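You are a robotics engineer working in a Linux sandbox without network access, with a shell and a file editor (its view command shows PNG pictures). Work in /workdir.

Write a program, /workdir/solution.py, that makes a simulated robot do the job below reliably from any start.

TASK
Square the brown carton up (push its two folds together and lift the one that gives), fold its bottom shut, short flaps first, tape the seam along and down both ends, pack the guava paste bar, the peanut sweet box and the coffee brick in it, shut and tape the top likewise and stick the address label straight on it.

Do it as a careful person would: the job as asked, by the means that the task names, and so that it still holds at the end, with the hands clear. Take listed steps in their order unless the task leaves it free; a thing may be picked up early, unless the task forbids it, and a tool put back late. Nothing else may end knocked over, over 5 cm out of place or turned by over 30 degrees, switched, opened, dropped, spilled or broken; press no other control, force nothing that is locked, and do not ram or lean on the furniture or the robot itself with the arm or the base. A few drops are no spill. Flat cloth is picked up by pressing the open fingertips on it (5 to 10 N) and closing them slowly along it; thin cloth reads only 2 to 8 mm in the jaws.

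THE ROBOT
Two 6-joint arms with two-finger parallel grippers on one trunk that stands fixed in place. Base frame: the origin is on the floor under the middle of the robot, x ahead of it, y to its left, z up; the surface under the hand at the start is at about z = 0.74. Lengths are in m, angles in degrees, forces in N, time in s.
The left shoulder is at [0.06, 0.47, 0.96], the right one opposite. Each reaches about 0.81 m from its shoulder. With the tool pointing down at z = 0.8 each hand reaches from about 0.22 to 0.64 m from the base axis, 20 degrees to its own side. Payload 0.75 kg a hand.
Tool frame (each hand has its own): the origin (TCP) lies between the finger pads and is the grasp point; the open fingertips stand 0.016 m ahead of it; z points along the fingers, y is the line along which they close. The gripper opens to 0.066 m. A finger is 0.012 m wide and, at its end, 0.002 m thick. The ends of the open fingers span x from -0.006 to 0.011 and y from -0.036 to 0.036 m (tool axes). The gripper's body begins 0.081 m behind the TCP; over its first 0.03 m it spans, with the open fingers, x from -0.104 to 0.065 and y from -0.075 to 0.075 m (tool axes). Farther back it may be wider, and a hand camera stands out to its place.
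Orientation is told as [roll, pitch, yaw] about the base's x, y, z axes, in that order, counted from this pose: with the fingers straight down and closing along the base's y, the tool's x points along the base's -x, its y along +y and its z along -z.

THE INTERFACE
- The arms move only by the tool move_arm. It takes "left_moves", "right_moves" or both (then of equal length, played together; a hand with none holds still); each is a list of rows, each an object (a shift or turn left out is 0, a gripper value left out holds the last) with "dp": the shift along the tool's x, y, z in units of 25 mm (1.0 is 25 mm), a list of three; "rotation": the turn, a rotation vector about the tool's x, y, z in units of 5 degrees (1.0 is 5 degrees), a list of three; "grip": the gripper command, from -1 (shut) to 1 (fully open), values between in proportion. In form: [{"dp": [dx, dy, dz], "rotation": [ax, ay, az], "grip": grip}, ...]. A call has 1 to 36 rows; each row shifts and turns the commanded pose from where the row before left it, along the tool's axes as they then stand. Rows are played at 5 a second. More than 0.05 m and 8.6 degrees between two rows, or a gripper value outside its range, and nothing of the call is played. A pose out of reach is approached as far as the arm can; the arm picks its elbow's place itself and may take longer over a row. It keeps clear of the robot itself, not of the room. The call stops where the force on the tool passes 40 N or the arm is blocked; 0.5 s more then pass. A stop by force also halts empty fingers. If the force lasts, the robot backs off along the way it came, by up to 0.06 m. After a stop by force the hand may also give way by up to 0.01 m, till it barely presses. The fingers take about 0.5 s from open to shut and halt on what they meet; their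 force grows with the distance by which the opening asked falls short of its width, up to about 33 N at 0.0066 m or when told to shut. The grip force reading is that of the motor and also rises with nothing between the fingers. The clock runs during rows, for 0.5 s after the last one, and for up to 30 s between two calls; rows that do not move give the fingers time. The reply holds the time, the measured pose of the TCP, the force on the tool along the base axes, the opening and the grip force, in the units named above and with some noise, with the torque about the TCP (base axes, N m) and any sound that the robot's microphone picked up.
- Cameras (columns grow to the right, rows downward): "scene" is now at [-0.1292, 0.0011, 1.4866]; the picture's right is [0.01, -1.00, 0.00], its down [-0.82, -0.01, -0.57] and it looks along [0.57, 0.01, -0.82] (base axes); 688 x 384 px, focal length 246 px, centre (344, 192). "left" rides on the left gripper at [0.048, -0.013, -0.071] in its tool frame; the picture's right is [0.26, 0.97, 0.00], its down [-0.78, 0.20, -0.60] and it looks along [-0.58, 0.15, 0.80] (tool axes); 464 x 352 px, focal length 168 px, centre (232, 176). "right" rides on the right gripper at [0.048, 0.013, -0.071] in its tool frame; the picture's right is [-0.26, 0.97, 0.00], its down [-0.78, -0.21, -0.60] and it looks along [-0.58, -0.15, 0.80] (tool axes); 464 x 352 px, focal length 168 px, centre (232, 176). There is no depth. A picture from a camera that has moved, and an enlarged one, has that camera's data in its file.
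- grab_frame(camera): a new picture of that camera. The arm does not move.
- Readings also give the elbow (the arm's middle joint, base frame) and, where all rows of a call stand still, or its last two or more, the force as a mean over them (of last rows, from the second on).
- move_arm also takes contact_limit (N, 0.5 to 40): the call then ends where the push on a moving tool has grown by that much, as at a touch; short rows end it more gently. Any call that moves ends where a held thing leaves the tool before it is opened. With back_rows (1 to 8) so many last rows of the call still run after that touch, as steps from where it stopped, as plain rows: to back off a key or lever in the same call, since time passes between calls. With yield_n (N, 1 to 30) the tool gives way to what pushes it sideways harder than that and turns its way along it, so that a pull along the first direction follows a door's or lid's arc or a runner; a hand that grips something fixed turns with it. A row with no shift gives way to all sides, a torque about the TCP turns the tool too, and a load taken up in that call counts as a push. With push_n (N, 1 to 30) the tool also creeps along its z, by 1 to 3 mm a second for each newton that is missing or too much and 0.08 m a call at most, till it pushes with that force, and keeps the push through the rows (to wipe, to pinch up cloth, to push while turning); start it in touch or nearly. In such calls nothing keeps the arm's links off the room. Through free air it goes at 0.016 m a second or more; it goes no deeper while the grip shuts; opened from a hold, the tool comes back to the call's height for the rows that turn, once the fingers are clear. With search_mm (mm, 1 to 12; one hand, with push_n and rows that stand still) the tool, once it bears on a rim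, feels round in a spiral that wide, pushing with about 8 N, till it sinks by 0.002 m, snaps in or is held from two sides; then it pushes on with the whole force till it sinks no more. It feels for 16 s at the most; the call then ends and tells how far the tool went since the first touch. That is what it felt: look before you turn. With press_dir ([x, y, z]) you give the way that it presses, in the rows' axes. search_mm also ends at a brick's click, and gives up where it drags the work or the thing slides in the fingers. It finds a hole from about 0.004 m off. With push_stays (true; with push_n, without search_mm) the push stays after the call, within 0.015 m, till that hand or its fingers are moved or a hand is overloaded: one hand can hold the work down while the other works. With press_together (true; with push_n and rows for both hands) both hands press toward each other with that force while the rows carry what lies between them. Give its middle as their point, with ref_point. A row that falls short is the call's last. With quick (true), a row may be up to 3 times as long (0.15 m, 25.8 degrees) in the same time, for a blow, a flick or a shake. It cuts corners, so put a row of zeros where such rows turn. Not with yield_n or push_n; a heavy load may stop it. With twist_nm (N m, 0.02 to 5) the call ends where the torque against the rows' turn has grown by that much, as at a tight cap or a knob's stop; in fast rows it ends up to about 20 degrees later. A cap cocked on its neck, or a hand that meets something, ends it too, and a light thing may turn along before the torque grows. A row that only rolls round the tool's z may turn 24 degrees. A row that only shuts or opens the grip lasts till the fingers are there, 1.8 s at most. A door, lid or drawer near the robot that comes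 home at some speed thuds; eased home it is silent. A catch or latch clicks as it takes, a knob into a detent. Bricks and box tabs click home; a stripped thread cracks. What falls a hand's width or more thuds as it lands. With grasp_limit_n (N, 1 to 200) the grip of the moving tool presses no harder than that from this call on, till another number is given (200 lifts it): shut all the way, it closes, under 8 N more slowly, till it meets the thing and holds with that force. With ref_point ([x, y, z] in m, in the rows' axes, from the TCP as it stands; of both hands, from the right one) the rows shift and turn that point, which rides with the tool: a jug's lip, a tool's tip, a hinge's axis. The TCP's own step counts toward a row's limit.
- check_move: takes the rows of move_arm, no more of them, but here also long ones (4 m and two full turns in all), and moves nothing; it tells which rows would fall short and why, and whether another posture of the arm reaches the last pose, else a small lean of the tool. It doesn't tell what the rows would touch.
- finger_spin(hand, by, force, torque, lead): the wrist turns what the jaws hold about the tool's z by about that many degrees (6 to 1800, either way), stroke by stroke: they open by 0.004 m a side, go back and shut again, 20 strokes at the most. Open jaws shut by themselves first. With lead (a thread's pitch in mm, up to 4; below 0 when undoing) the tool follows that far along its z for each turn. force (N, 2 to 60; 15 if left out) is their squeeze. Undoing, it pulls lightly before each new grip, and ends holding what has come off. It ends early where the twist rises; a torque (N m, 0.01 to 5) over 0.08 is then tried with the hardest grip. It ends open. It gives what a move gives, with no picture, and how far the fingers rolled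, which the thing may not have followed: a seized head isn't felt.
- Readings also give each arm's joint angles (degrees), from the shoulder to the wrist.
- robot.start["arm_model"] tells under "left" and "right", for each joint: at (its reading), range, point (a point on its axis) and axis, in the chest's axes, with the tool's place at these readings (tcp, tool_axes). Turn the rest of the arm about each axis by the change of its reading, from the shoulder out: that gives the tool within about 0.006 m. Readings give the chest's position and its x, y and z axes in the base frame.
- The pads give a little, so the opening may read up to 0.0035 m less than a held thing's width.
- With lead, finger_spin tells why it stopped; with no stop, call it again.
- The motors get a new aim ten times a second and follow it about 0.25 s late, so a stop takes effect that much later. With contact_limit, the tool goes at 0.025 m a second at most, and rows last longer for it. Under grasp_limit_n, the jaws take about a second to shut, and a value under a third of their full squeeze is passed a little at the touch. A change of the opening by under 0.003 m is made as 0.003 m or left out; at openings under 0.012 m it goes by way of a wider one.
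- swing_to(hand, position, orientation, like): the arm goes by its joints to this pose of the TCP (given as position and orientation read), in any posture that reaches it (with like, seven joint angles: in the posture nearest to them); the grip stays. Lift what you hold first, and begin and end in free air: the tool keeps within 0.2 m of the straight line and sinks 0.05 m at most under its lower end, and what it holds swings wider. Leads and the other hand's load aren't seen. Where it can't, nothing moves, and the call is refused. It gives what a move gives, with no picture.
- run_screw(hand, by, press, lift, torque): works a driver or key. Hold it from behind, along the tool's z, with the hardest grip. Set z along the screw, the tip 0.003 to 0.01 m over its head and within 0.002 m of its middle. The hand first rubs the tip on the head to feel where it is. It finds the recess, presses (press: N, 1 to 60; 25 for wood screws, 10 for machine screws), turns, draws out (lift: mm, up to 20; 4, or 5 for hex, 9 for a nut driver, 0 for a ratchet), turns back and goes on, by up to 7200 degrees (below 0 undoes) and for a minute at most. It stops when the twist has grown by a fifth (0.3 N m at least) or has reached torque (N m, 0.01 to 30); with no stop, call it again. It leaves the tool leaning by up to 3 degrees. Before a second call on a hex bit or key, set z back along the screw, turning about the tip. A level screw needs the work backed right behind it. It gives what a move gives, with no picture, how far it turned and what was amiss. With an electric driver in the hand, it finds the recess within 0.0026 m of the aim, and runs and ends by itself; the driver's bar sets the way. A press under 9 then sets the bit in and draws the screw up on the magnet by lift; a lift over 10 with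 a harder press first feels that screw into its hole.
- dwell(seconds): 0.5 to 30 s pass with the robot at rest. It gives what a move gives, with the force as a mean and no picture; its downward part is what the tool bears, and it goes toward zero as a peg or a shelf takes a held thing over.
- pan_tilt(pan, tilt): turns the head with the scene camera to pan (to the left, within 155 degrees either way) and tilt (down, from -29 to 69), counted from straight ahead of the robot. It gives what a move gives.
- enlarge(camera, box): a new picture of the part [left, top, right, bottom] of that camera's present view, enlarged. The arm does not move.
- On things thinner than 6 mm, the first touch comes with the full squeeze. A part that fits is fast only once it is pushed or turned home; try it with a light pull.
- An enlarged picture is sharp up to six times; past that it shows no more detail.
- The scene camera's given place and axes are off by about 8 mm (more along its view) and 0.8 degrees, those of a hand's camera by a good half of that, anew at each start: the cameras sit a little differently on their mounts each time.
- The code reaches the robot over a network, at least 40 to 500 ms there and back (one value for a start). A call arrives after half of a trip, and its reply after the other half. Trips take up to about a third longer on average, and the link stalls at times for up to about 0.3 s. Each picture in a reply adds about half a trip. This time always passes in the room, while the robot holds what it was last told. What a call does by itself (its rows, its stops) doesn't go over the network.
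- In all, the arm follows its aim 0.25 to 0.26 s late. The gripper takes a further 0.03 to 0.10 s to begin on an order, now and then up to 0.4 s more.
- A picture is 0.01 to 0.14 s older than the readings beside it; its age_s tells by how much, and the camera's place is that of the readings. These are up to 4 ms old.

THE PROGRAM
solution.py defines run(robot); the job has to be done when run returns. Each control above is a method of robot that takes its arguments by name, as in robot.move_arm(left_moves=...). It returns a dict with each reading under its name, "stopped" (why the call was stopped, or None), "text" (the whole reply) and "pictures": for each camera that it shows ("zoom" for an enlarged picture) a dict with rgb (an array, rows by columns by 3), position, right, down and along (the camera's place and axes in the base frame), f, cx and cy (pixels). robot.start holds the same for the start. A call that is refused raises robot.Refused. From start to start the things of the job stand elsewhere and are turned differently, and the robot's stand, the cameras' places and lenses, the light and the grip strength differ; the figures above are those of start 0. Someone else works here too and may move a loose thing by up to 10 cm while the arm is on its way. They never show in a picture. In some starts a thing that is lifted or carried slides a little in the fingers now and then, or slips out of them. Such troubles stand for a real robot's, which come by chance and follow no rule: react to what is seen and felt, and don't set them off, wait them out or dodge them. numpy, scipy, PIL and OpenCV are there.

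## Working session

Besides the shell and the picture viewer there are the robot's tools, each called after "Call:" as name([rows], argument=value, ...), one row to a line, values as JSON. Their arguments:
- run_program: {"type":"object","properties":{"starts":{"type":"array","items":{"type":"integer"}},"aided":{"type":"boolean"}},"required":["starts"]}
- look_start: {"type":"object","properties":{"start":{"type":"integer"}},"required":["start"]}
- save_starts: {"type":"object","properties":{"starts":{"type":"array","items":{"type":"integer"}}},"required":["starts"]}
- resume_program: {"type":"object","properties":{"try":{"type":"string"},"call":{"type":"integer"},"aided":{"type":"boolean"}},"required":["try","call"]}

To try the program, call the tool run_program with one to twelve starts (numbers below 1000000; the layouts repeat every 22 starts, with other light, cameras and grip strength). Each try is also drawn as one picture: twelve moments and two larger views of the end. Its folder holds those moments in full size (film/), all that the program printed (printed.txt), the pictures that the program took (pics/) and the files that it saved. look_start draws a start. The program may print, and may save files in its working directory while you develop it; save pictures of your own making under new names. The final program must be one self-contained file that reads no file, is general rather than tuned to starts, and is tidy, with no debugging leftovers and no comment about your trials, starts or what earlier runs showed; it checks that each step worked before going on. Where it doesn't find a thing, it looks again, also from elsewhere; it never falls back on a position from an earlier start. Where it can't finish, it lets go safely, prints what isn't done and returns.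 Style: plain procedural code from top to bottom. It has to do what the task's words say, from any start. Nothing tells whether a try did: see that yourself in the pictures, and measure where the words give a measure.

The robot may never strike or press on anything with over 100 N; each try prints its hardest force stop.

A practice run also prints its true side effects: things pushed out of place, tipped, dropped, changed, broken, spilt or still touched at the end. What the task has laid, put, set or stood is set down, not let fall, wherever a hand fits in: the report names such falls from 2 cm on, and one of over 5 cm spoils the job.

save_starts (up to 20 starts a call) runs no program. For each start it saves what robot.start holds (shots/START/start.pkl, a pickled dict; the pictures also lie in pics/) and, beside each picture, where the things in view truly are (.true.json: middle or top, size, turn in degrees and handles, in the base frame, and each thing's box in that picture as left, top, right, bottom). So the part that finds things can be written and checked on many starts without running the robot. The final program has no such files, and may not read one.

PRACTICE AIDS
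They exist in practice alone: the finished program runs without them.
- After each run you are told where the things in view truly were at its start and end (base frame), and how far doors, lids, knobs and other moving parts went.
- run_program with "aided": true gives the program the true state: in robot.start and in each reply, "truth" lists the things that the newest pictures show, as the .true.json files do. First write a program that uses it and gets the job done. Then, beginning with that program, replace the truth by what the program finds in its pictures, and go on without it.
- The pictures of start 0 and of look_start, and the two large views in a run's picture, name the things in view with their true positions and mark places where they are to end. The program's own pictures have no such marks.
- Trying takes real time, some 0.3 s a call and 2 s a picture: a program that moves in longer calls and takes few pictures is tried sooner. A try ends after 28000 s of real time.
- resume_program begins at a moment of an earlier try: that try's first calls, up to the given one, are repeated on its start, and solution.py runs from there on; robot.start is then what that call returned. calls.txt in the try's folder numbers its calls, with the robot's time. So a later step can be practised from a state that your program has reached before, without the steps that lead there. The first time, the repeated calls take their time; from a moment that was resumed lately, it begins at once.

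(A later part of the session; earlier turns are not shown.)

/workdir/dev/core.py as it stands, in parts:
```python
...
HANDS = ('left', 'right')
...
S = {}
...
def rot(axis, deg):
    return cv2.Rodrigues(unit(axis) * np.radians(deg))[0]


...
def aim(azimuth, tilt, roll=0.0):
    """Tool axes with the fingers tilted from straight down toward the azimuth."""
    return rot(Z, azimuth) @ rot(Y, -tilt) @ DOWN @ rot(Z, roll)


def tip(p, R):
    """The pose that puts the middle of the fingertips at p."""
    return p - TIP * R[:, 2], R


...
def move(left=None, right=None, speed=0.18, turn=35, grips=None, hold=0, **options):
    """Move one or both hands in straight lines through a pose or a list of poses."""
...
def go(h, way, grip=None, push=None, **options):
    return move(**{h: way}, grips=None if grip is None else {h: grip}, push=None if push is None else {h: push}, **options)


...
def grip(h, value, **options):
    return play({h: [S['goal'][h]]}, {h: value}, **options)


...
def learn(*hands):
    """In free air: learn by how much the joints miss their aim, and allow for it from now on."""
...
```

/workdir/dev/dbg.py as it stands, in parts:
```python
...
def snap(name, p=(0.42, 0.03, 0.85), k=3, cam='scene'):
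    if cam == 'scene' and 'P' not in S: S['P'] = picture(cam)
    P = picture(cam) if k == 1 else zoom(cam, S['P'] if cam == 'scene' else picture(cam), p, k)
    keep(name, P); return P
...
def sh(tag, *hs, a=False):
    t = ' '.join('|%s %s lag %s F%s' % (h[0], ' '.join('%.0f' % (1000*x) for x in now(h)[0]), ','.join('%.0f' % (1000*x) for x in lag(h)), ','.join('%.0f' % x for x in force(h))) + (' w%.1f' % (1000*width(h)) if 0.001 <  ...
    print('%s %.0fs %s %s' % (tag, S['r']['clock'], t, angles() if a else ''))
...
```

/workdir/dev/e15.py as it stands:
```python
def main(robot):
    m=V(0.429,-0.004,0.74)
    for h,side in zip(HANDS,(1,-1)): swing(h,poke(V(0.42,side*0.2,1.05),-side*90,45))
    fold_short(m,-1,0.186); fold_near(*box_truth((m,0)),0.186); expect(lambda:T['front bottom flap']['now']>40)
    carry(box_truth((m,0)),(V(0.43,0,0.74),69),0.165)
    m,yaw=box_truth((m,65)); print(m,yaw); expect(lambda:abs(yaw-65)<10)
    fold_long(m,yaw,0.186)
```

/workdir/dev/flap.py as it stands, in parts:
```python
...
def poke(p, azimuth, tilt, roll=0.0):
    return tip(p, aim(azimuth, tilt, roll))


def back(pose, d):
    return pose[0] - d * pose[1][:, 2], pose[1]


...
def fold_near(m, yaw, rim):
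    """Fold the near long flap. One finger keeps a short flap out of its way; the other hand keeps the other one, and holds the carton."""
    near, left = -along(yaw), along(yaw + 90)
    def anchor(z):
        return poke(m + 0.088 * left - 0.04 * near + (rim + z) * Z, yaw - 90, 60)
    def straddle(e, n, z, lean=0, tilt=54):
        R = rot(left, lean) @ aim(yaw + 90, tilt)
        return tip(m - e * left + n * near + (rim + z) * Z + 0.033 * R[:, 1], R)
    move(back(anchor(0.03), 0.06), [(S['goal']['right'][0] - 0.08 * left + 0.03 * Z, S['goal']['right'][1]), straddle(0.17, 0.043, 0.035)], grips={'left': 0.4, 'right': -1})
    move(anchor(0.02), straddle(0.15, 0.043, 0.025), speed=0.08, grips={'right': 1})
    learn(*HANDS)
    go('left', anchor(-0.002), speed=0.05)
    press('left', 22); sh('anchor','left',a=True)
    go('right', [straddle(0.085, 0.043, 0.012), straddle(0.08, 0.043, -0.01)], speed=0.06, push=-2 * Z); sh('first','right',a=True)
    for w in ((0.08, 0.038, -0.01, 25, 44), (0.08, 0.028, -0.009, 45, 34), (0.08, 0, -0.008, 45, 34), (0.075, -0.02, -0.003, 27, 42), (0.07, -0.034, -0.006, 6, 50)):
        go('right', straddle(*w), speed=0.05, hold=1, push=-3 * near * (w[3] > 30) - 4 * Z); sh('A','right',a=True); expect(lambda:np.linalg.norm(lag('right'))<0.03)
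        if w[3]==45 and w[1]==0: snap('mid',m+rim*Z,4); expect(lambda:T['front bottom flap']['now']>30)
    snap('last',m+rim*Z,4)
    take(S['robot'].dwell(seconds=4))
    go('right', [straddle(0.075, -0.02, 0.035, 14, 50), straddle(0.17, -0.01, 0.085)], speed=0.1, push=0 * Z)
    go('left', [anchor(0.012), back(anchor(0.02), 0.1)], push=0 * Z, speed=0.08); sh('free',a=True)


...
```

Call:
resume_program(try="040_start5", call=40, aided=true)

```text
start 5: the program ran to its end; ended at 110 s after 19 calls; force stops 0; side effects: yd carton left bottom is still touched; yd carton right bottom is still touched; yd carton front bottom is still touched; yd carton back bottom is still touched; picture: runs/050_start5/film.png
truly, at the start (base frame, m): brown carton middle [0.386, 0.149, 0.742], turned -90.0 degrees; guava paste bar middle [0.328, 0.419, 0.759], turned 126.0 degrees; brown carton inside top [0.342, 0.149, 0.828], turned -90.0 degrees; peanut sweet box middle [0.555, 0.333, 0.759], turned -58.0 degrees; coffee brick middle [0.679, 0.294, 0.761], turned -110.0 degrees; address label middle [0.41, -0.486, 0.815], turned -89.0 degrees; brown carton left wall middle [0.386, 0.184, 0.749], turned to 2.0 degrees (shut 90.0, open 0.0); brown carton left top flap middle [0.476, 0.185, 0.749], turned to 0.0 degrees (shut 90.0, open 0.0); brown carton left bottom flap middle [0.296, 0.184, 0.749], turned to 0.0 degrees (shut 90.0, open 0.0); brown carton back bottom flap middle [0.293, -0.021, 0.752], turned to 0.0 degrees (shut 90.0, open 0.0); brown carton front top flap middle [0.48, 0.149, 0.742], turned to 0.0 degrees (shut 90.0, open 0.0); brown carton back wall middle [0.387, -0.021, 0.752], turned to 178.0 degrees (shut 90.0, open 0.0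); brown carton front bottom flap middle [0.293, 0.148, 0.742], turned to 0.0 degrees (shut 90.0, open 0.0); brown carton back top flap middle [0.481, -0.02, 0.752], turned to 0.0 degrees (shut 90.0, open 0.0)
truly, at the end (base frame, m): brown carton middle [0.381, -0.017, 0.88], turned -81.0 degrees; guava paste bar middle [0.328, 0.419, 0.759], turned 126.0 degrees; brown carton inside top [0.467, -0.002, 0.924], turned -81.0 degrees; peanut sweet box middle [0.555, 0.333, 0.759], turned -58.0 degrees; coffee brick middle [0.679, 0.294, 0.761], turned -110.0 degrees; address label middle [0.41, -0.486, 0.815], turned -89.0 degrees; brown carton left bottom flap middle [0.454, 0.073, 0.912], turned to 106.3 degrees (shut 90.0, open 0.0); brown carton left wall middle [0.449, 0.113, 0.876], turned to 87.7 degrees (shut 90.0, open 0.0); brown carton right bottom flap middle [0.482, -0.084, 0.921], turned to 100.4 degrees (shut 90.0, open 0.0); brown carton front bottom flap middle [0.392, -0.013, 0.972], turned to 14.2 degrees (shut 90.0, open 0.0); brown carton right wall middle [0.487, -0.127, 0.883], turned to 87.7 degrees (shut 90.0, open 0.0); brown carton back bottom flap middle [0.555, 0.006, 0.973], turned to -0.7 degrees (shut 90.0, open 0.0); brown carton back wall middle [0.554, 0.003, 0.879], turned to 92.3 degrees (shut 90.0, open 0.0); brown carton left top flap middle [0.449, 0.111, 0.786], turned to 0.0 degrees (shut 90.0, open 0.0); brown carton back top flap middle [0.548, -0.001, 0.786], turned to 8.6 degrees (shut 90.0, open 0.0); brown carton right top flap middle [0.486, -0.13, 0.793], turned to -0.1 degrees (shut 90.0, open 0.0)
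truly, parts that move: brown carton left wall turns from 90 (shut) to 0 (open) degrees: 2 at the start, 2 to 92 on the way, 87.7 at the end; brown carton left top flap turns from 90 (shut) to 0 (open) degrees: 0 at the start, 0 to 0 on the way, 0 at the end; brown carton left bottom flap turns from 90 (shut) to 0 (open) degrees: 0 at the start, 0 to 138.7 on the way, 106.3 at the end; brown carton back bottom flap turns from 90 (shut) to 0 (open) degrees: 0 at the start, -0.7 to 1.5 on the way, -0.7 at the end; brown carton front top flap turns from 90 (shut) to 0 (open) degrees: 0 at the start, -2.8 to 4.1 on the way, -2.8 at the end; brown carton back wall turns from 90 (shut) to 0 (open) degrees: 178 at the start, 88 to 178 on the way, 92.3 at the end; brown carton front bottom flap turns from 90 (shut) to 0 (open) degrees: 0 at the start, 0 to 14.2 on the way, 14.2 at the end; brown carton back top flap turns from 90 (shut) to 0 (open) degrees: 0 at the start, -2.8 to 8.6 on the way, 8.6 at the end
short 94s |l 431 88 910 lag -1,2,-5 F2,-5,10 |r 425 -95 903 lag 2,-2,1 F1,7,6 bbf=2 fbf=1 lbf=139 rbf=137 ftf=1 lw=91 rw=91 br[342, -6, 876] -91.0
anchor 103s |l 476 90 924 lag 0,0,0 F-3,4,22 w46.2 fbf=1 lbf=106 rbf=81 btf=4 lw=92 rw=92 in[437, -10, 921] -93.0
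first 105s |r 349 -97 926 lag 2,-2,-1 F1,0,5 fbf=1 lbf=106 rbf=101 ftf=-2 lw=92 rw=92 in[437, -11, 921] -93.0
A 107s |r 360 -96 937 lag 4,-1,3 F-6,-4,1 fbf=4 lbf=105 rbf=101 btf=4 lw=91 rw=91 in[440, -9, 921] -92.0
A 108s |r 386 -98 946 lag -1,2,4 F-11,-7,2 fbf=14 lbf=106 rbf=100 btf=6 lw=88 rw=88 in[453, -5, 922] -86.0
A 110s |r 410 -98 949 lag 3,2,1 F-13,-6,4 fbf=14 lbf=106 rbf=100 btf=9 lw=88 rw=88 in[467, -2, 924] -81.0
ABORT SystemExit('expect') [('main', 467), ('fold_near', 423), ('expect', 322)]
```

```bash
cd /workdir/dev
python3 - <<'E'
s=open('flap.py').read()
i=s.index("    def anchor(z)"); j=s.index("    for w in ((0.08, 0.038")
s=s[:i]+'''    def anchor(e, z):
        return poke(m + e * left - 0.0867 * near + (rim + z) * Z, yaw - 90, 56)
    def straddle(e, n, z, lean=0, tilt=54):
        R = rot(left, lean) @ aim(yaw + 90, tilt)
        return tip(m - e * left + n * near + (rim + z) * Z + 0.033 * R[:, 1], R)
    move(**{h: (S['goal'][h][0] + side * 0.08 * left + 0.03 * Z, S['goal'][h][1]) for h, side in zip(HANDS, (1, -1))})
    move(anchor(0.17, 0.035), straddle(0.17, 0.043, 0.035), grips=dict.fromkeys(HANDS, 1))
    move(anchor(0.145, 0.025), straddle(0.145, 0.043, 0.025), speed=0.06)
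    learn(*HANDS)
    move([anchor(0.085, 0.012), anchor(0.08, -0.013)], [straddle(0.085, 0.043, 0.012), straddle(0.08, 0.043, -0.01)], speed=0.06, push=dict.fromkeys(HANDS, -2 * Z)); sh('first',*HANDS,a=True)
    grip('left', -1); sh('pinch','left',a=True); snap('pinch',m+rim*Z,4)
'''+s[j:]
s=s.replace("    go('left', [anchor(0.012), back(anchor(0.02), 0.1)], push=0 * Z, speed=0.08); sh('free',a=True)","    grip('left', 0.5)\n    go('left', [anchor(0.09, 0.015), anchor(0.17, 0.05)], push=0 * Z, speed=0.1); sh('free',a=True)")
open('flap.py','w').write(s)
E
cat core.py dbg.py flap.py e15.py > ../solution.py; python3 dry.py
```

```text
swing left [-18.   4.  95. -46.  70.  84.] 53
swing right [ 18.   4.  95.  46.  70. -84.] 53
[ 0.429 -0.004  0.74 ] 65
```

Call:
resume_program(try="040_start5", call=40, aided=true)

```text
start 5: the program ran to its end; ended at 108 s after 20 calls; force stops 0; side effects: yd carton back is still touched; yd carton back bottom is still touched; yd carton right bottom is still touched; yd carton front bottom is still touched; yd carton left bottom is still touched; picture: runs/051_start5/film.png
truly, at the start (base frame, m): brown carton middle [0.386, 0.149, 0.742], turned -90.0 degrees; guava paste bar middle [0.328, 0.419, 0.759], turned 126.0 degrees; brown carton inside top [0.342, 0.149, 0.828], turned -90.0 degrees; peanut sweet box middle [0.555, 0.333, 0.759], turned -58.0 degrees; coffee brick middle [0.679, 0.294, 0.761], turned -110.0 degrees; address label middle [0.41, -0.486, 0.815], turned -89.0 degrees; brown carton left wall middle [0.386, 0.184, 0.749], turned to 2.0 degrees (shut 90.0, open 0.0); brown carton left top flap middle [0.476, 0.185, 0.749], turned to 0.0 degrees (shut 90.0, open 0.0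); brown carton left bottom flap middle [0.296, 0.184, 0.749], turned to 0.0 degrees (shut 90.0, open 0.0); brown carton back bottom flap middle [0.293, -0.021, 0.752], turned to 0.0 degrees (shut 90.0, open 0.0); brown carton front top flap middle [0.48, 0.149, 0.742], turned to 0.0 degrees (shut 90.0, open 0.0); brown carton back wall middle [0.387, -0.021, 0.752], turned to 178.0 degrees (shut 90.0, open 0.0); brown carton front bottom flap middle [0.293, 0.148, 0.742], turned to 0.0 degrees (shut 90.0, open 0.0); brown carton back top flap middle [0.481, -0.02, 0.752], turned to 0.0 degrees (shut 90.0, open 0.0)
truly, at the end (base frame, m): brown carton middle [0.376, -0.014, 0.881], turned -80.0 degrees; guava paste bar middle [0.328, 0.419, 0.759], turned 126.0 degrees; brown carton inside top [0.463, 0.001, 0.923], turned -80.0 degrees; peanut sweet box middle [0.555, 0.333, 0.759], turned -58.0 degrees; coffee brick middle [0.679, 0.294, 0.761], turned -110.0 degrees; address label middle [0.41, -0.486, 0.815], turned -89.0 degrees; brown carton right bottom flap middle [0.478, -0.081, 0.916], turned to 102.5 degrees (shut 90.0, open 0.0); brown carton front bottom flap middle [0.39, -0.011, 0.973], turned to 16.0 degrees (shut 90.0, open 0.0); brown carton left bottom flap middle [0.448, 0.077, 0.912], turned to 108.2 degrees (shut 90.0, open 0.0); brown carton back bottom flap middle [0.55, 0.009, 0.97], turned to 1.3 degrees (shut 90.0, open 0.0); brown carton back wall middle [0.548, 0.009, 0.876], turned to 92.3 degrees (shut 90.0, open 0.0); brown carton right wall middle [0.483, -0.123, 0.879], turned to 87.7 degrees (shut 90.0, open 0.0); brown carton left wall middle [0.442, 0.118, 0.879], turned to 87.7 degrees (shut 90.0, open 0.0); brown carton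 left top flap middle [0.44, 0.117, 0.789], turned to 0.0 degrees (shut 90.0, open 0.0); brown carton back top flap middle [0.544, 0.008, 0.783], turned to 2.4 degrees (shut 90.0, open 0.0); brown carton right top flap middle [0.48, -0.123, 0.789], turned to -0.1 degrees (shut 90.0, open 0.0)
truly, parts that move: brown carton left wall turns from 90 (shut) to 0 (open) degrees: 2 at the start, 2 to 92 on the way, 87.7 at the end; brown carton left top flap turns from 90 (shut) to 0 (open) degrees: 0 at the start, 0 to 0 on the way, 0 at the end; brown carton left bottom flap turns from 90 (shut) to 0 (open) degrees: 0 at the start, 0 to 138.5 on the way, 108.2 at the end; brown carton back bottom flap turns from 90 (shut) to 0 (open) degrees: 0 at the start, 0 to 1.4 on the way, 1.3 at the end; brown carton front top flap turns from 90 (shut) to 0 (open) degrees: 0 at the start, 0 to 4.1 on the way, 0.5 at the end; brown carton back wall turns from 90 (shut) to 0 (open) degrees: 178 at the start, 88 to 178 on the way, 92.3 at the end; brown carton front bottom flap turns from 90 (shut) to 0 (open) degrees: 0 at the start, 0 to 16 on the way, 16 at the end; brown carton back top flap turns from 90 (shut) to 0 (open) degrees: 0 at the start, -2.8 to 2.4 on the way, 2.4 at the end
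short 94s |l 434 88 911 lag -3,1,-7 F4,-6,10 |r 426 -95 903 lag 2,-2,1 F4,9,7 bbf=1 fbf=1 lbf=138 rbf=137 lw=91 rw=91 br[342, -6, 876] -91.0
first 102s |l 514 81 921 lag 3,3,1 F-1,1,5 |r 348 -98 924 lag 3,-1,1 F-0,-1,5 bbf=1 fbf=1 lbf=108 rbf=106 lw=91 rw=91 br[342, -6, 876] -91.0
pinch 103s |l 514 81 920 lag 3,3,2 F-3,1,5 w2.6 bbf=1 fbf=1 lbf=109 rbf=107 btf=2 lw=91 rw=91 br[345, -6, 876] -91.0
A 105s |r 361 -97 936 lag 3,-0,4 F-8,-4,2 bbf=1 fbf=4 lbf=108 rbf=102 btf=1 lw=90 rw=90 br[349, -10, 876] -89.0
A 106s |r 384 -96 944 lag 1,1,5 F-9,-5,2 bbf=1 fbf=15 lbf=108 rbf=103 btf=1 lw=88 rw=88 in[447, -3, 923] -85.0
A 108s |r 410 -94 946 lag 2,-1,5 F-15,-6,3 bbf=1 fbf=16 lbf=108 rbf=102 btf=2 lw=88 rw=88 in[463, 1, 923] -80.0
ABORT SystemExit('expect') [('main', 468), ('fold_near', 423), ('expect', 322)]
```

```bash
cd /workdir/dev; ls
```

```text
core.py
dbg.py
dry.py
e1.py
e10.py
e11.py
e12.py
e13.py
e14.py
e15.py
e16.py
e2.py
e3.py
e4.py
e5.py
e6.py
e7.py
e8.py
e9.py
fit1.py
fit2.py
fit3.py
flap.py
g1.py
g2.py
g3.py
g4.py
gl.py
k1.py
k2.py
k3.py
last.sh
lib0.py
lib1.py
mont.py
rect.py
sq.py
tr.py
turn.py
```

```bash
cd /workdir/dev; cat core.py; cat dbg.py
```

```text
import re
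import numpy as np
import cv2
from scipy.spatial.transform import Rotation as Rot

X, Y, Z = np.eye(3)
DOWN = np.diag([-1.0, 1.0, -1.0])
HANDS = ('left', 'right')
SHOULDER = {'left': np.array([0.06, 0.47, 0.96]), 'right': np.array([0.06, -0.47, 0.96])}
TABLE = 0.74
TIP = 0.0155
STIFFNESS = np.array([78.0, 750.0, 700.0, 33.0, 110.0, 8.0])
SENSE = {'left': np.array([-1, 1, 1, -1, 1, -1]), 'right': np.ones(6)}
S = {}


class Trouble(Exception):
    """A step could not be done."""


# ---------------------------------------------------------------- geometry

def V(*a):
    return np.array(a, float)


def unit(v):
    return np.asarray(v, float) / np.linalg.norm(v)


def rot(axis, deg):
    return cv2.Rodrigues(unit(axis) * np.radians(deg))[0]


def rotvec(R):
    return Rot.from_matrix(R).as_rotvec(degrees=True)


def wrap(a, period=360.0):
    return (a + period / 2) % period - period / 2


def heading(v):
    return np.degrees(np.arctan2(v[1], v[0]))


def along(deg):
    return V(np.cos(np.radians(deg)), np.sin(np.radians(deg)), 0)


def frame(z, y):
    """Tool axes with the fingers along z, closing as nearly as may be along y."""
    z = unit(z)
    y = unit(y - z * (z @ y))
    return np.stack([np.cross(y, z), y, z], 1)


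def aim(azimuth, tilt, roll=0.0):
    """Tool axes with the fingers tilted from straight down toward the azimuth."""
    return rot(Z, azimuth) @ rot(Y, -tilt) @ DOWN @ rot(Z, roll)


def tip(p, R):
    """The pose that puts the middle of the fingertips at p."""
    return p - TIP * R[:, 2], R


def between(a, b, t):
    return a[0] + (b[0] - a[0]) * t, a[1] @ Rot.from_rotvec(rotvec(a[1].T @ b[1]) * t, degrees=True).as_matrix()


def forward(h, q):
    """Pose of the TCP at the joint angles q."""
    R, p = rot(Z, q[0]) @ rot(Y, q[1]), SHOULDER[h]
    p = p + R @ V(0.06, 0, 0.3)
    R = R @ rot(Y, q[2])
    p = p + 0.3 * R[:, 2]
    R = R @ rot(Z, q[3]) @ rot(Y, q[4]) @ rot(Z, q[5])
    return p + 0.2 * R[:, 2], R


def joints(h, pose, near=np.zeros(6)):
    """Joint angles for a pose, with the wrist in the posture nearest to `near`."""
    p, R = pose
    w = p - 0.2 * R[:, 2] - SHOULDER[h]
    d = np.clip(np.linalg.norm(w), 0.05, 0.6055)
    lift = np.degrees(np.arctan2(np.hypot(w[0], w[1]), w[2]))
    upper = lift - np.degrees(np.arccos((0.0036 + d * d) / (0.61188 * d)))
    lower = lift + np.degrees(np.arccos((d * d - 0.0036) / (0.6 * d)))
    M = (rot(Z, heading(w)) @ rot(Y, lower)).T @ R
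    bend, a = np.degrees(np.arccos(np.clip(M[2, 2], -1, 1))), heading(M[:, 2])
    if abs(wrap(a - near[3])) > 90:
        a, bend = a + 180, -bend
    a = near[3] + wrap(a - near[3])
    roll = heading(((rot(Z, a) @ rot(Y, bend)).T @ M)[:, 0])
    return V(heading(w), upper - 11.31, lower - upper + 11.31, a, bend, near[5] + wrap(roll - near[5]))


def margin(h, pose, near=np.zeros(6)):
    """Degrees that the tightest joint has to spare at a pose."""
    q = joints(h, pose, near)
    return min(68 - q[1], q[2] - 24, 165 - q[2], 172 - abs(q[3]), 123 - q[4], q[4] + 100, 172 - abs(q[5]))


# ---------------------------------------------------------------- arms

def take(reply):
    if 'left_position' in reply:
        S['r'] = reply
    note(reply)
    return reply


def now(h):
    r = S['r']
    return V(*r[h + '_position']), Rot.from_euler('xyz', r[h + '_orientation'], degrees=True).as_matrix() @ DOWN


def force(h):
    return V(*S['r'][h + '_force'])


def width(h):
    return S['r'][h + '_gripper_width']


def read_joints(h):
    q = np.delete(S['r'][h + '_joint angles'], 2) * SENSE[h]
    return joints(h, now(h), q)


def torques(h, q, push):
    """Joint torques with which the fingertips push with the given force."""
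    R, p, axes, points = np.eye(3), SHOULDER[h], [], []
    for axis, angle, link in zip((Z, Y, Y, Z, Y, Z), q, (0 * Z, V(0.06, 0, 0.3), 0.3 * Z, 0 * Z, (0.2 + TIP) * Z, 0 * Z)):
        axes.append(R @ axis)
        points.append(p)
        R = R @ rot(axis, angle)
        p = p + R @ link
    return np.cross(axes, p - np.array(points)) @ push


def lead(h, q):
    """What the command has to lie beyond the joint angles q, for sag, friction and the push asked."""
    upper, hand = 0.306 * np.sin(np.radians(q[1] + 11.3)), 0.7 * torques(h, q, -Z)
    hand[1] = 0.15 * forward(h, q)[1][:, 2] @ along(q[0])
    drag = V(0.15, 0.52 + 1.6 * max(upper, 0), 0.52, 0.22, 0.27, 0.25)
    sag = V(0, -0.45 - 3.3 * upper - 1.9 * hand[1], -0.4, -1.6 * hand[3], -0.15 * np.cos(np.radians(q[3])) - 1.6 * hand[4], 0)
    return drag * S['slip'][h] + sag + S['bias'][h] + np.degrees(torques(h, q, S['push'][h]) / STIFFNESS)


def adopt(h):
    """Take the place where the hand is for the place where it should be."""
    S['goal'][h], S['q'][h] = now(h), read_joints(h)


def settle(h, push):
    """Start afresh from the readings, knowing only with what force the hand pushes."""
    adopt(h)
    S['push'][h] = push
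    S['cmd'][h] = forward(h, S['q'][h] + lead(h, S['q'][h]))[0], S['cmd'][h][1]


def begin(robot):
    S.update(robot=robot, goal={}, q={}, cmd={}, slip={}, bias={}, push={}, drifted=set(HANDS))
    take(robot.start)
    for h in HANDS:
        S['slip'][h], S['bias'][h], S['push'][h] = np.zeros(6), np.zeros(6), np.zeros(3)
        adopt(h)
        S['cmd'][h] = forward(h, S['q'][h] + lead(h, S['q'][h]))


def commands(paths, push):
    """For each row, the pose to send to each hand, so that it passes its path with the push asked."""
    count = len(next(iter(paths.values())))
    steps = {h: (f - S['push'][h]) / count for h, f in push.items()}
    sent = [{h: S['cmd'][h] for h in paths}]
    for k in range(count):
        row, last = {}, sent[-1]
        for h, path in paths.items():
            q = joints(h, path[k], S['q'][h])
            check_reach(h, path[k], q)
            S['push'][h] = S['push'][h] + steps.get(h, 0)
            S['slip'][h] = np.clip(S['slip'][h] + (q - S['q'][h]) / 0.2, -1, 1)
            S['q'][h], S['goal'][h], row[h] = q, path[k], forward(h, q + lead(h, q))
        n = 1 + int(max(max(np.linalg.norm(row[h][0] - last[h][0]) / 0.048,
                            np.linalg.norm(rotvec(last[h][1].T @ row[h][1])) / 8.4) for h in paths))
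        sent += [{h: between(last[h], row[h], (i + 1) / n) for h in paths} for i in range(n)]
    return sent


def play(paths, grips, push=None, **options):
    """Play poses at five a second, easing over to the push asked. Returns why it was cut short, or None."""
    everything = commands(paths, push or {})
    for first in range(0, len(everything) - 1, 36):
        sent, rows = everything[first:first + 37], {}
        for h in paths:
            rows[h + '_moves'] = [{'dp': (a[h][1].T @ (b[h][0] - a[h][0]) / 0.025).tolist(),
                                   'rotation': (rotvec(a[h][1].T @ b[h][1]) / 5).tolist(),
                                   **({'grip': float(grips[h])} if h in grips else {})} for a, b in zip(sent, sent[1:])]
        reply = take(S['robot'].move_arm(**rows, **options))
        S['cmd'].update(sent[-1])
        why = reply['stopped'] or next((key for key in reply if 'out of reach' in key), None)
        if why or 'push_n' in options:
            S['drifted'] |= set(paths)
        if why:
            said(why)
            row = re.search(r'row (\d+)', why)
            for h in paths:
                adopt(h)
                S['push'][h] = np.zeros(3)
                if not reply['stopped']:
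                    S['cmd'][h] = forward(h, S['q'][h] + lead(h, S['q'][h]))
                elif row and "row's line" in why:
                    k = min(int(row.group(1)), len(sent) - 1)
                    (a, _), (b, R) = sent[k - 1][h], sent[k][h]
                    S['cmd'][h] = a + (b - a) * ((now(h)[0] - a) @ (b - a)) / ((b - a) @ (b - a) + 1e-9), R
                else:
                    S['cmd'][h] = now(h)
            return why
    return None


def move(left=None, right=None, speed=0.18, turn=35, grips=None, hold=0, **options):
    """Move one or both hands in straight lines through a pose or a list of poses."""
    ways = {h: w if isinstance(w, list) else [w] for h, w in zip(HANDS, (left, right)) if w is not None}
    paths, last = {h: [] for h in ways}, dict(S['goal'])
    for k in range(max(len(w) for w in ways.values())):
        goal = {h: w[min(k, len(w) - 1)] for h, w in ways.items()}
        n = max(max(np.linalg.norm(goal[h][0] - last[h][0]) / speed,
                    np.linalg.norm(rotvec(last[h][1].T @ goal[h][1])) / turn) for h in ways)
        n = max(1, int(np.ceil(5 * n - 1e-6)))
        for h in ways:
            paths[h] += [between(last[h], goal[h], (i + 1) / n) for i in range(n)]
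        last.update(goal)
    return play({h: paths[h] + [last[h]] * hold for h in ways}, grips or {}, **options)


def swing(h, pose, near=np.zeros(6)):
    """Go to a pose by the joints, into the wrist posture nearest to `near`."""
    q = joints(h, pose, near)
    S['slip'][h], S['bias'][h], S['push'][h] = np.clip((q - S['q'][h]) / 0.2, -1, 1), np.zeros(6), np.zeros(3)
    p, R = forward(h, q + lead(h, q))
    reply = take(S['robot'].swing_to(hand=h, position=p.tolist(), like=np.insert(q * SENSE[h], 2, 0).tolist(),
                                     orientation=Rot.from_matrix(R @ DOWN).as_euler('xyz', degrees=True).tolist()))
    S['goal'][h], S['q'][h], S['cmd'][h] = pose, q, (p, R)
    S['drifted'].discard(h)
    if reply['stopped']:
        raise Trouble('the %s arm met something' % h)


def go(h, way, grip=None, push=None, **options):
    return move(**{h: way}, grips=None if grip is None else {h: grip}, push=None if push is None else {h: push}, **options)


def shift(h, d, **options):
    return go(h, (S['goal'][h][0] + d, S['goal'][h][1]), **options)


def grip(h, value, **options):
    return play({h: [S['goal'][h]]}, {h: value}, **options)


def touch(h, d, limit=9):
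    """Move on along d until something is felt. Returns whether it was."""
    return shift(h, d, speed=0.02, contact_limit=limit) is not None


def learn(*hands):
    """In free air: learn by how much the joints miss their aim, and allow for it from now on."""
    for h in hands:
        p, R = now(h)
        if h in S['drifted']:
            S['drifted'].discard(h)
            S['cmd'][h], p = (S['cmd'][h][0] - lag(h), S['cmd'][h][1]), S['goal'][h][0]
        miss = S['q'][h] - joints(h, (p, R), S['q'][h])
        if abs(S['q'][h][4]) < 15:
            miss[5], miss[3] = miss[5] + miss[3], 0
        S['bias'][h] = np.clip(S['bias'][h] + miss, -5, 5)


def arrive(*hands, within=0.003):
    """In free air: make good what the hands still miss of their aim."""
    for _ in range(3):
        if max(np.linalg.norm(lag(h)) for h in hands) < within:
            return
        learn(*hands)
        move(**{h: S['goal'][h] for h in hands}, hold=1)


def lag(h):
    """From where the hand is to where it should be."""
    return S['goal'][h][0] - now(h)[0]


# ---------------------------------------------------------------- cameras

def project(P, p):
    d = np.asarray(p, float) - P['position']
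    z = d @ P['along']
    return np.stack([P['cx'] + P['f'] * (d @ P['right']) / z, P['cy'] + P['f'] * (d @ P['down']) / z], -1)


def picture(camera):
    return take(S['robot'].grab_frame(camera=camera))['pictures'][camera]


def zoom(camera, P, p, times):
    """An enlarged picture round the point p; P is the camera's whole view."""
    size = V(*P['rgb'].shape[1::-1])
    half = size / times / 2
    c = np.clip(project(P, p), half, size - half)
    return take(S['robot'].enlarge(camera=camera, box=[*map(float, c - half), *map(float, c + half)]))['pictures']['zoom']

import json
np.set_printoptions(precision=4, suppress=True, linewidth=200)
T = {}
def note(r):
    for t in r.get('truth', []): T[t['name'].replace('brown carton ', '')] = dict(t, at=S['r']['clock'])
DRY=False
def expect(f):
    if not f(): raise SystemExit('expect')
def said(why):
    if 'reach' in why: print([(k,v) for k,v in S['r'].items() if 'reach' in k]); raise SystemExit('reach')
    S['stops'] = S.get('stops', 0) + ('40 N' in why or 'reach' in why or 'blocked' in why or 'passed its' in why)
    if S['stops'] > 3: raise SystemExit('too many stops')
    if 'touch' not in why and 'grown' not in why and 'changed' not in why: print('  stop:', re.sub(r'stopped in |the force on the tool |; the commanded.*| by as much as was asked|\(the readings.*?\)', '', why))
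def check_reach(h, pose, q):
    if margin(h, pose, q) < -3 and S.get('warned') != S['r']['clock']: print('  !reach', h, pose[0], q.round()); S['warned'] = S['r']['clock']
def snap(name, p=(0.42, 0.03, 0.85), k=3, cam='scene'):
    if cam == 'scene' and 'P' not in S: S['P'] = picture(cam)
    P = picture(cam) if k == 1 else zoom(cam, S['P'] if cam == 'scene' else picture(cam), p, k)
    keep(name, P); return P
def plain(v):
    if isinstance(v, dict): return {k: plain(x) for k, x in v.items()}
    if isinstance(v, (list, tuple)): return [plain(x) for x in v]
    return v.tolist() if isinstance(v, (np.ndarray, np.generic)) else v
def keep(name, P, **extra):
    S['n'] = S.get('n', 0) + 1
    cv2.imwrite('s%02d_%s.png' % (S['n'], name), P['rgb'][..., ::-1])
    json.dump(plain({k: v for k, v in P.items() if k != 'rgb'} | {'truth': T, 'extra': extra, 'r': {k: v for k, v in S['r'].items() if k.startswith(('left', 'right', 'clock'))}}), open('s%02d_%s.json' % (S['n'], name), 'w'))
def sh(tag, *hs, a=False):
    t = ' '.join('|%s %s lag %s F%s' % (h[0], ' '.join('%.0f' % (1000*x) for x in now(h)[0]), ','.join('%.0f' % (1000*x) for x in lag(h)), ','.join('%.0f' % x for x in force(h))) + (' w%.1f' % (1000*width(h)) if 0.001 < width(h) < 0.064 else '') for h in hs)
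    print('%s %.0fs %s %s' % (tag, S['r']['clock'], t, angles() if a else ''))
def angles():
    if not T: return ''
    return ' '.join('%s=%.0f' % (''.join(w[0] for w in k.split()), t['now']) for k, t in sorted(T.items(), key=lambda kv: kv[0].split()[::-1]) if 'now' in t and t['at'] == S['r']['clock'] and abs(t['now']) > 0.9 and k != 'back wall') + ''.join(' %s%s %s' % (k[:2], [round(1000*x) for x in T[k].get('top', T[k].get('centre'))], T[k].get('yaw','')) for k in ([k for k in ('inside','brown carton','back wall') if k in T and T[k]['at'] == S['r']['clock']][:1]))
def lowest(h):
    p, R = now(h); w = width(h) / 2 + 0.002
    return min((p + R @ V(x, y, TIP))[2] for x in (-0.006, 0.006) for y in (-w, w))
LOG = []
def rec(tag=''):
    LOG.append(plain({'tag': tag, **{h: {'qc': joints(h, S['cmd'][h], S['q'][h]), 'qg': S['q'][h], 'qm': joints(h, now(h), S['q'][h]), 'w': S['r'][h + '_force'] + S['r'][h + '_moment']} for h in HANDS}}))
    json.dump(LOG, open('log.json', 'w'))
def carton_truth():
    u = along(T['inside']['yaw'] + 90)
    return V(*T['inside']['top'][:2], 0.74) + 0.045 * u, u, np.cross(Z, u)
def run(robot):
    import traceback
    begin(robot)
    try: main(robot)
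    except BaseException as e:
        print('ABORT', repr(e), [ (f.name,f.lineno) for f in traceback.extract_tb(e.__traceback__)][1:])
def box_truth(default):
    if DRY: return default
    picture('scene'); t=T['brown carton'] if T['brown carton']['at']==S['r']['clock'] else None
    ts=[T[k] for k in ('left wall','right wall','back wall') if k in T and T[k]['at']==S['r']['clock']]
    if t is None:
        a=[T[k] for k in ('left wall','right wall')]; m=(V(*a[0]['centre'])+V(*a[1]['centre']))/2; return V(m[0],m[1],TABLE), wrap(heading(V(*a[0]['centre'])-m)-90,180)
    yaw=wrap(t['yaw']+90-45,180)+45; c=V(*t['centre']); n=along(yaw)*np.sign((V(*ts[0]['centre'])-c)@along(yaw))
    return V(*(c+0.0867*n)[:2],TABLE), yaw
```

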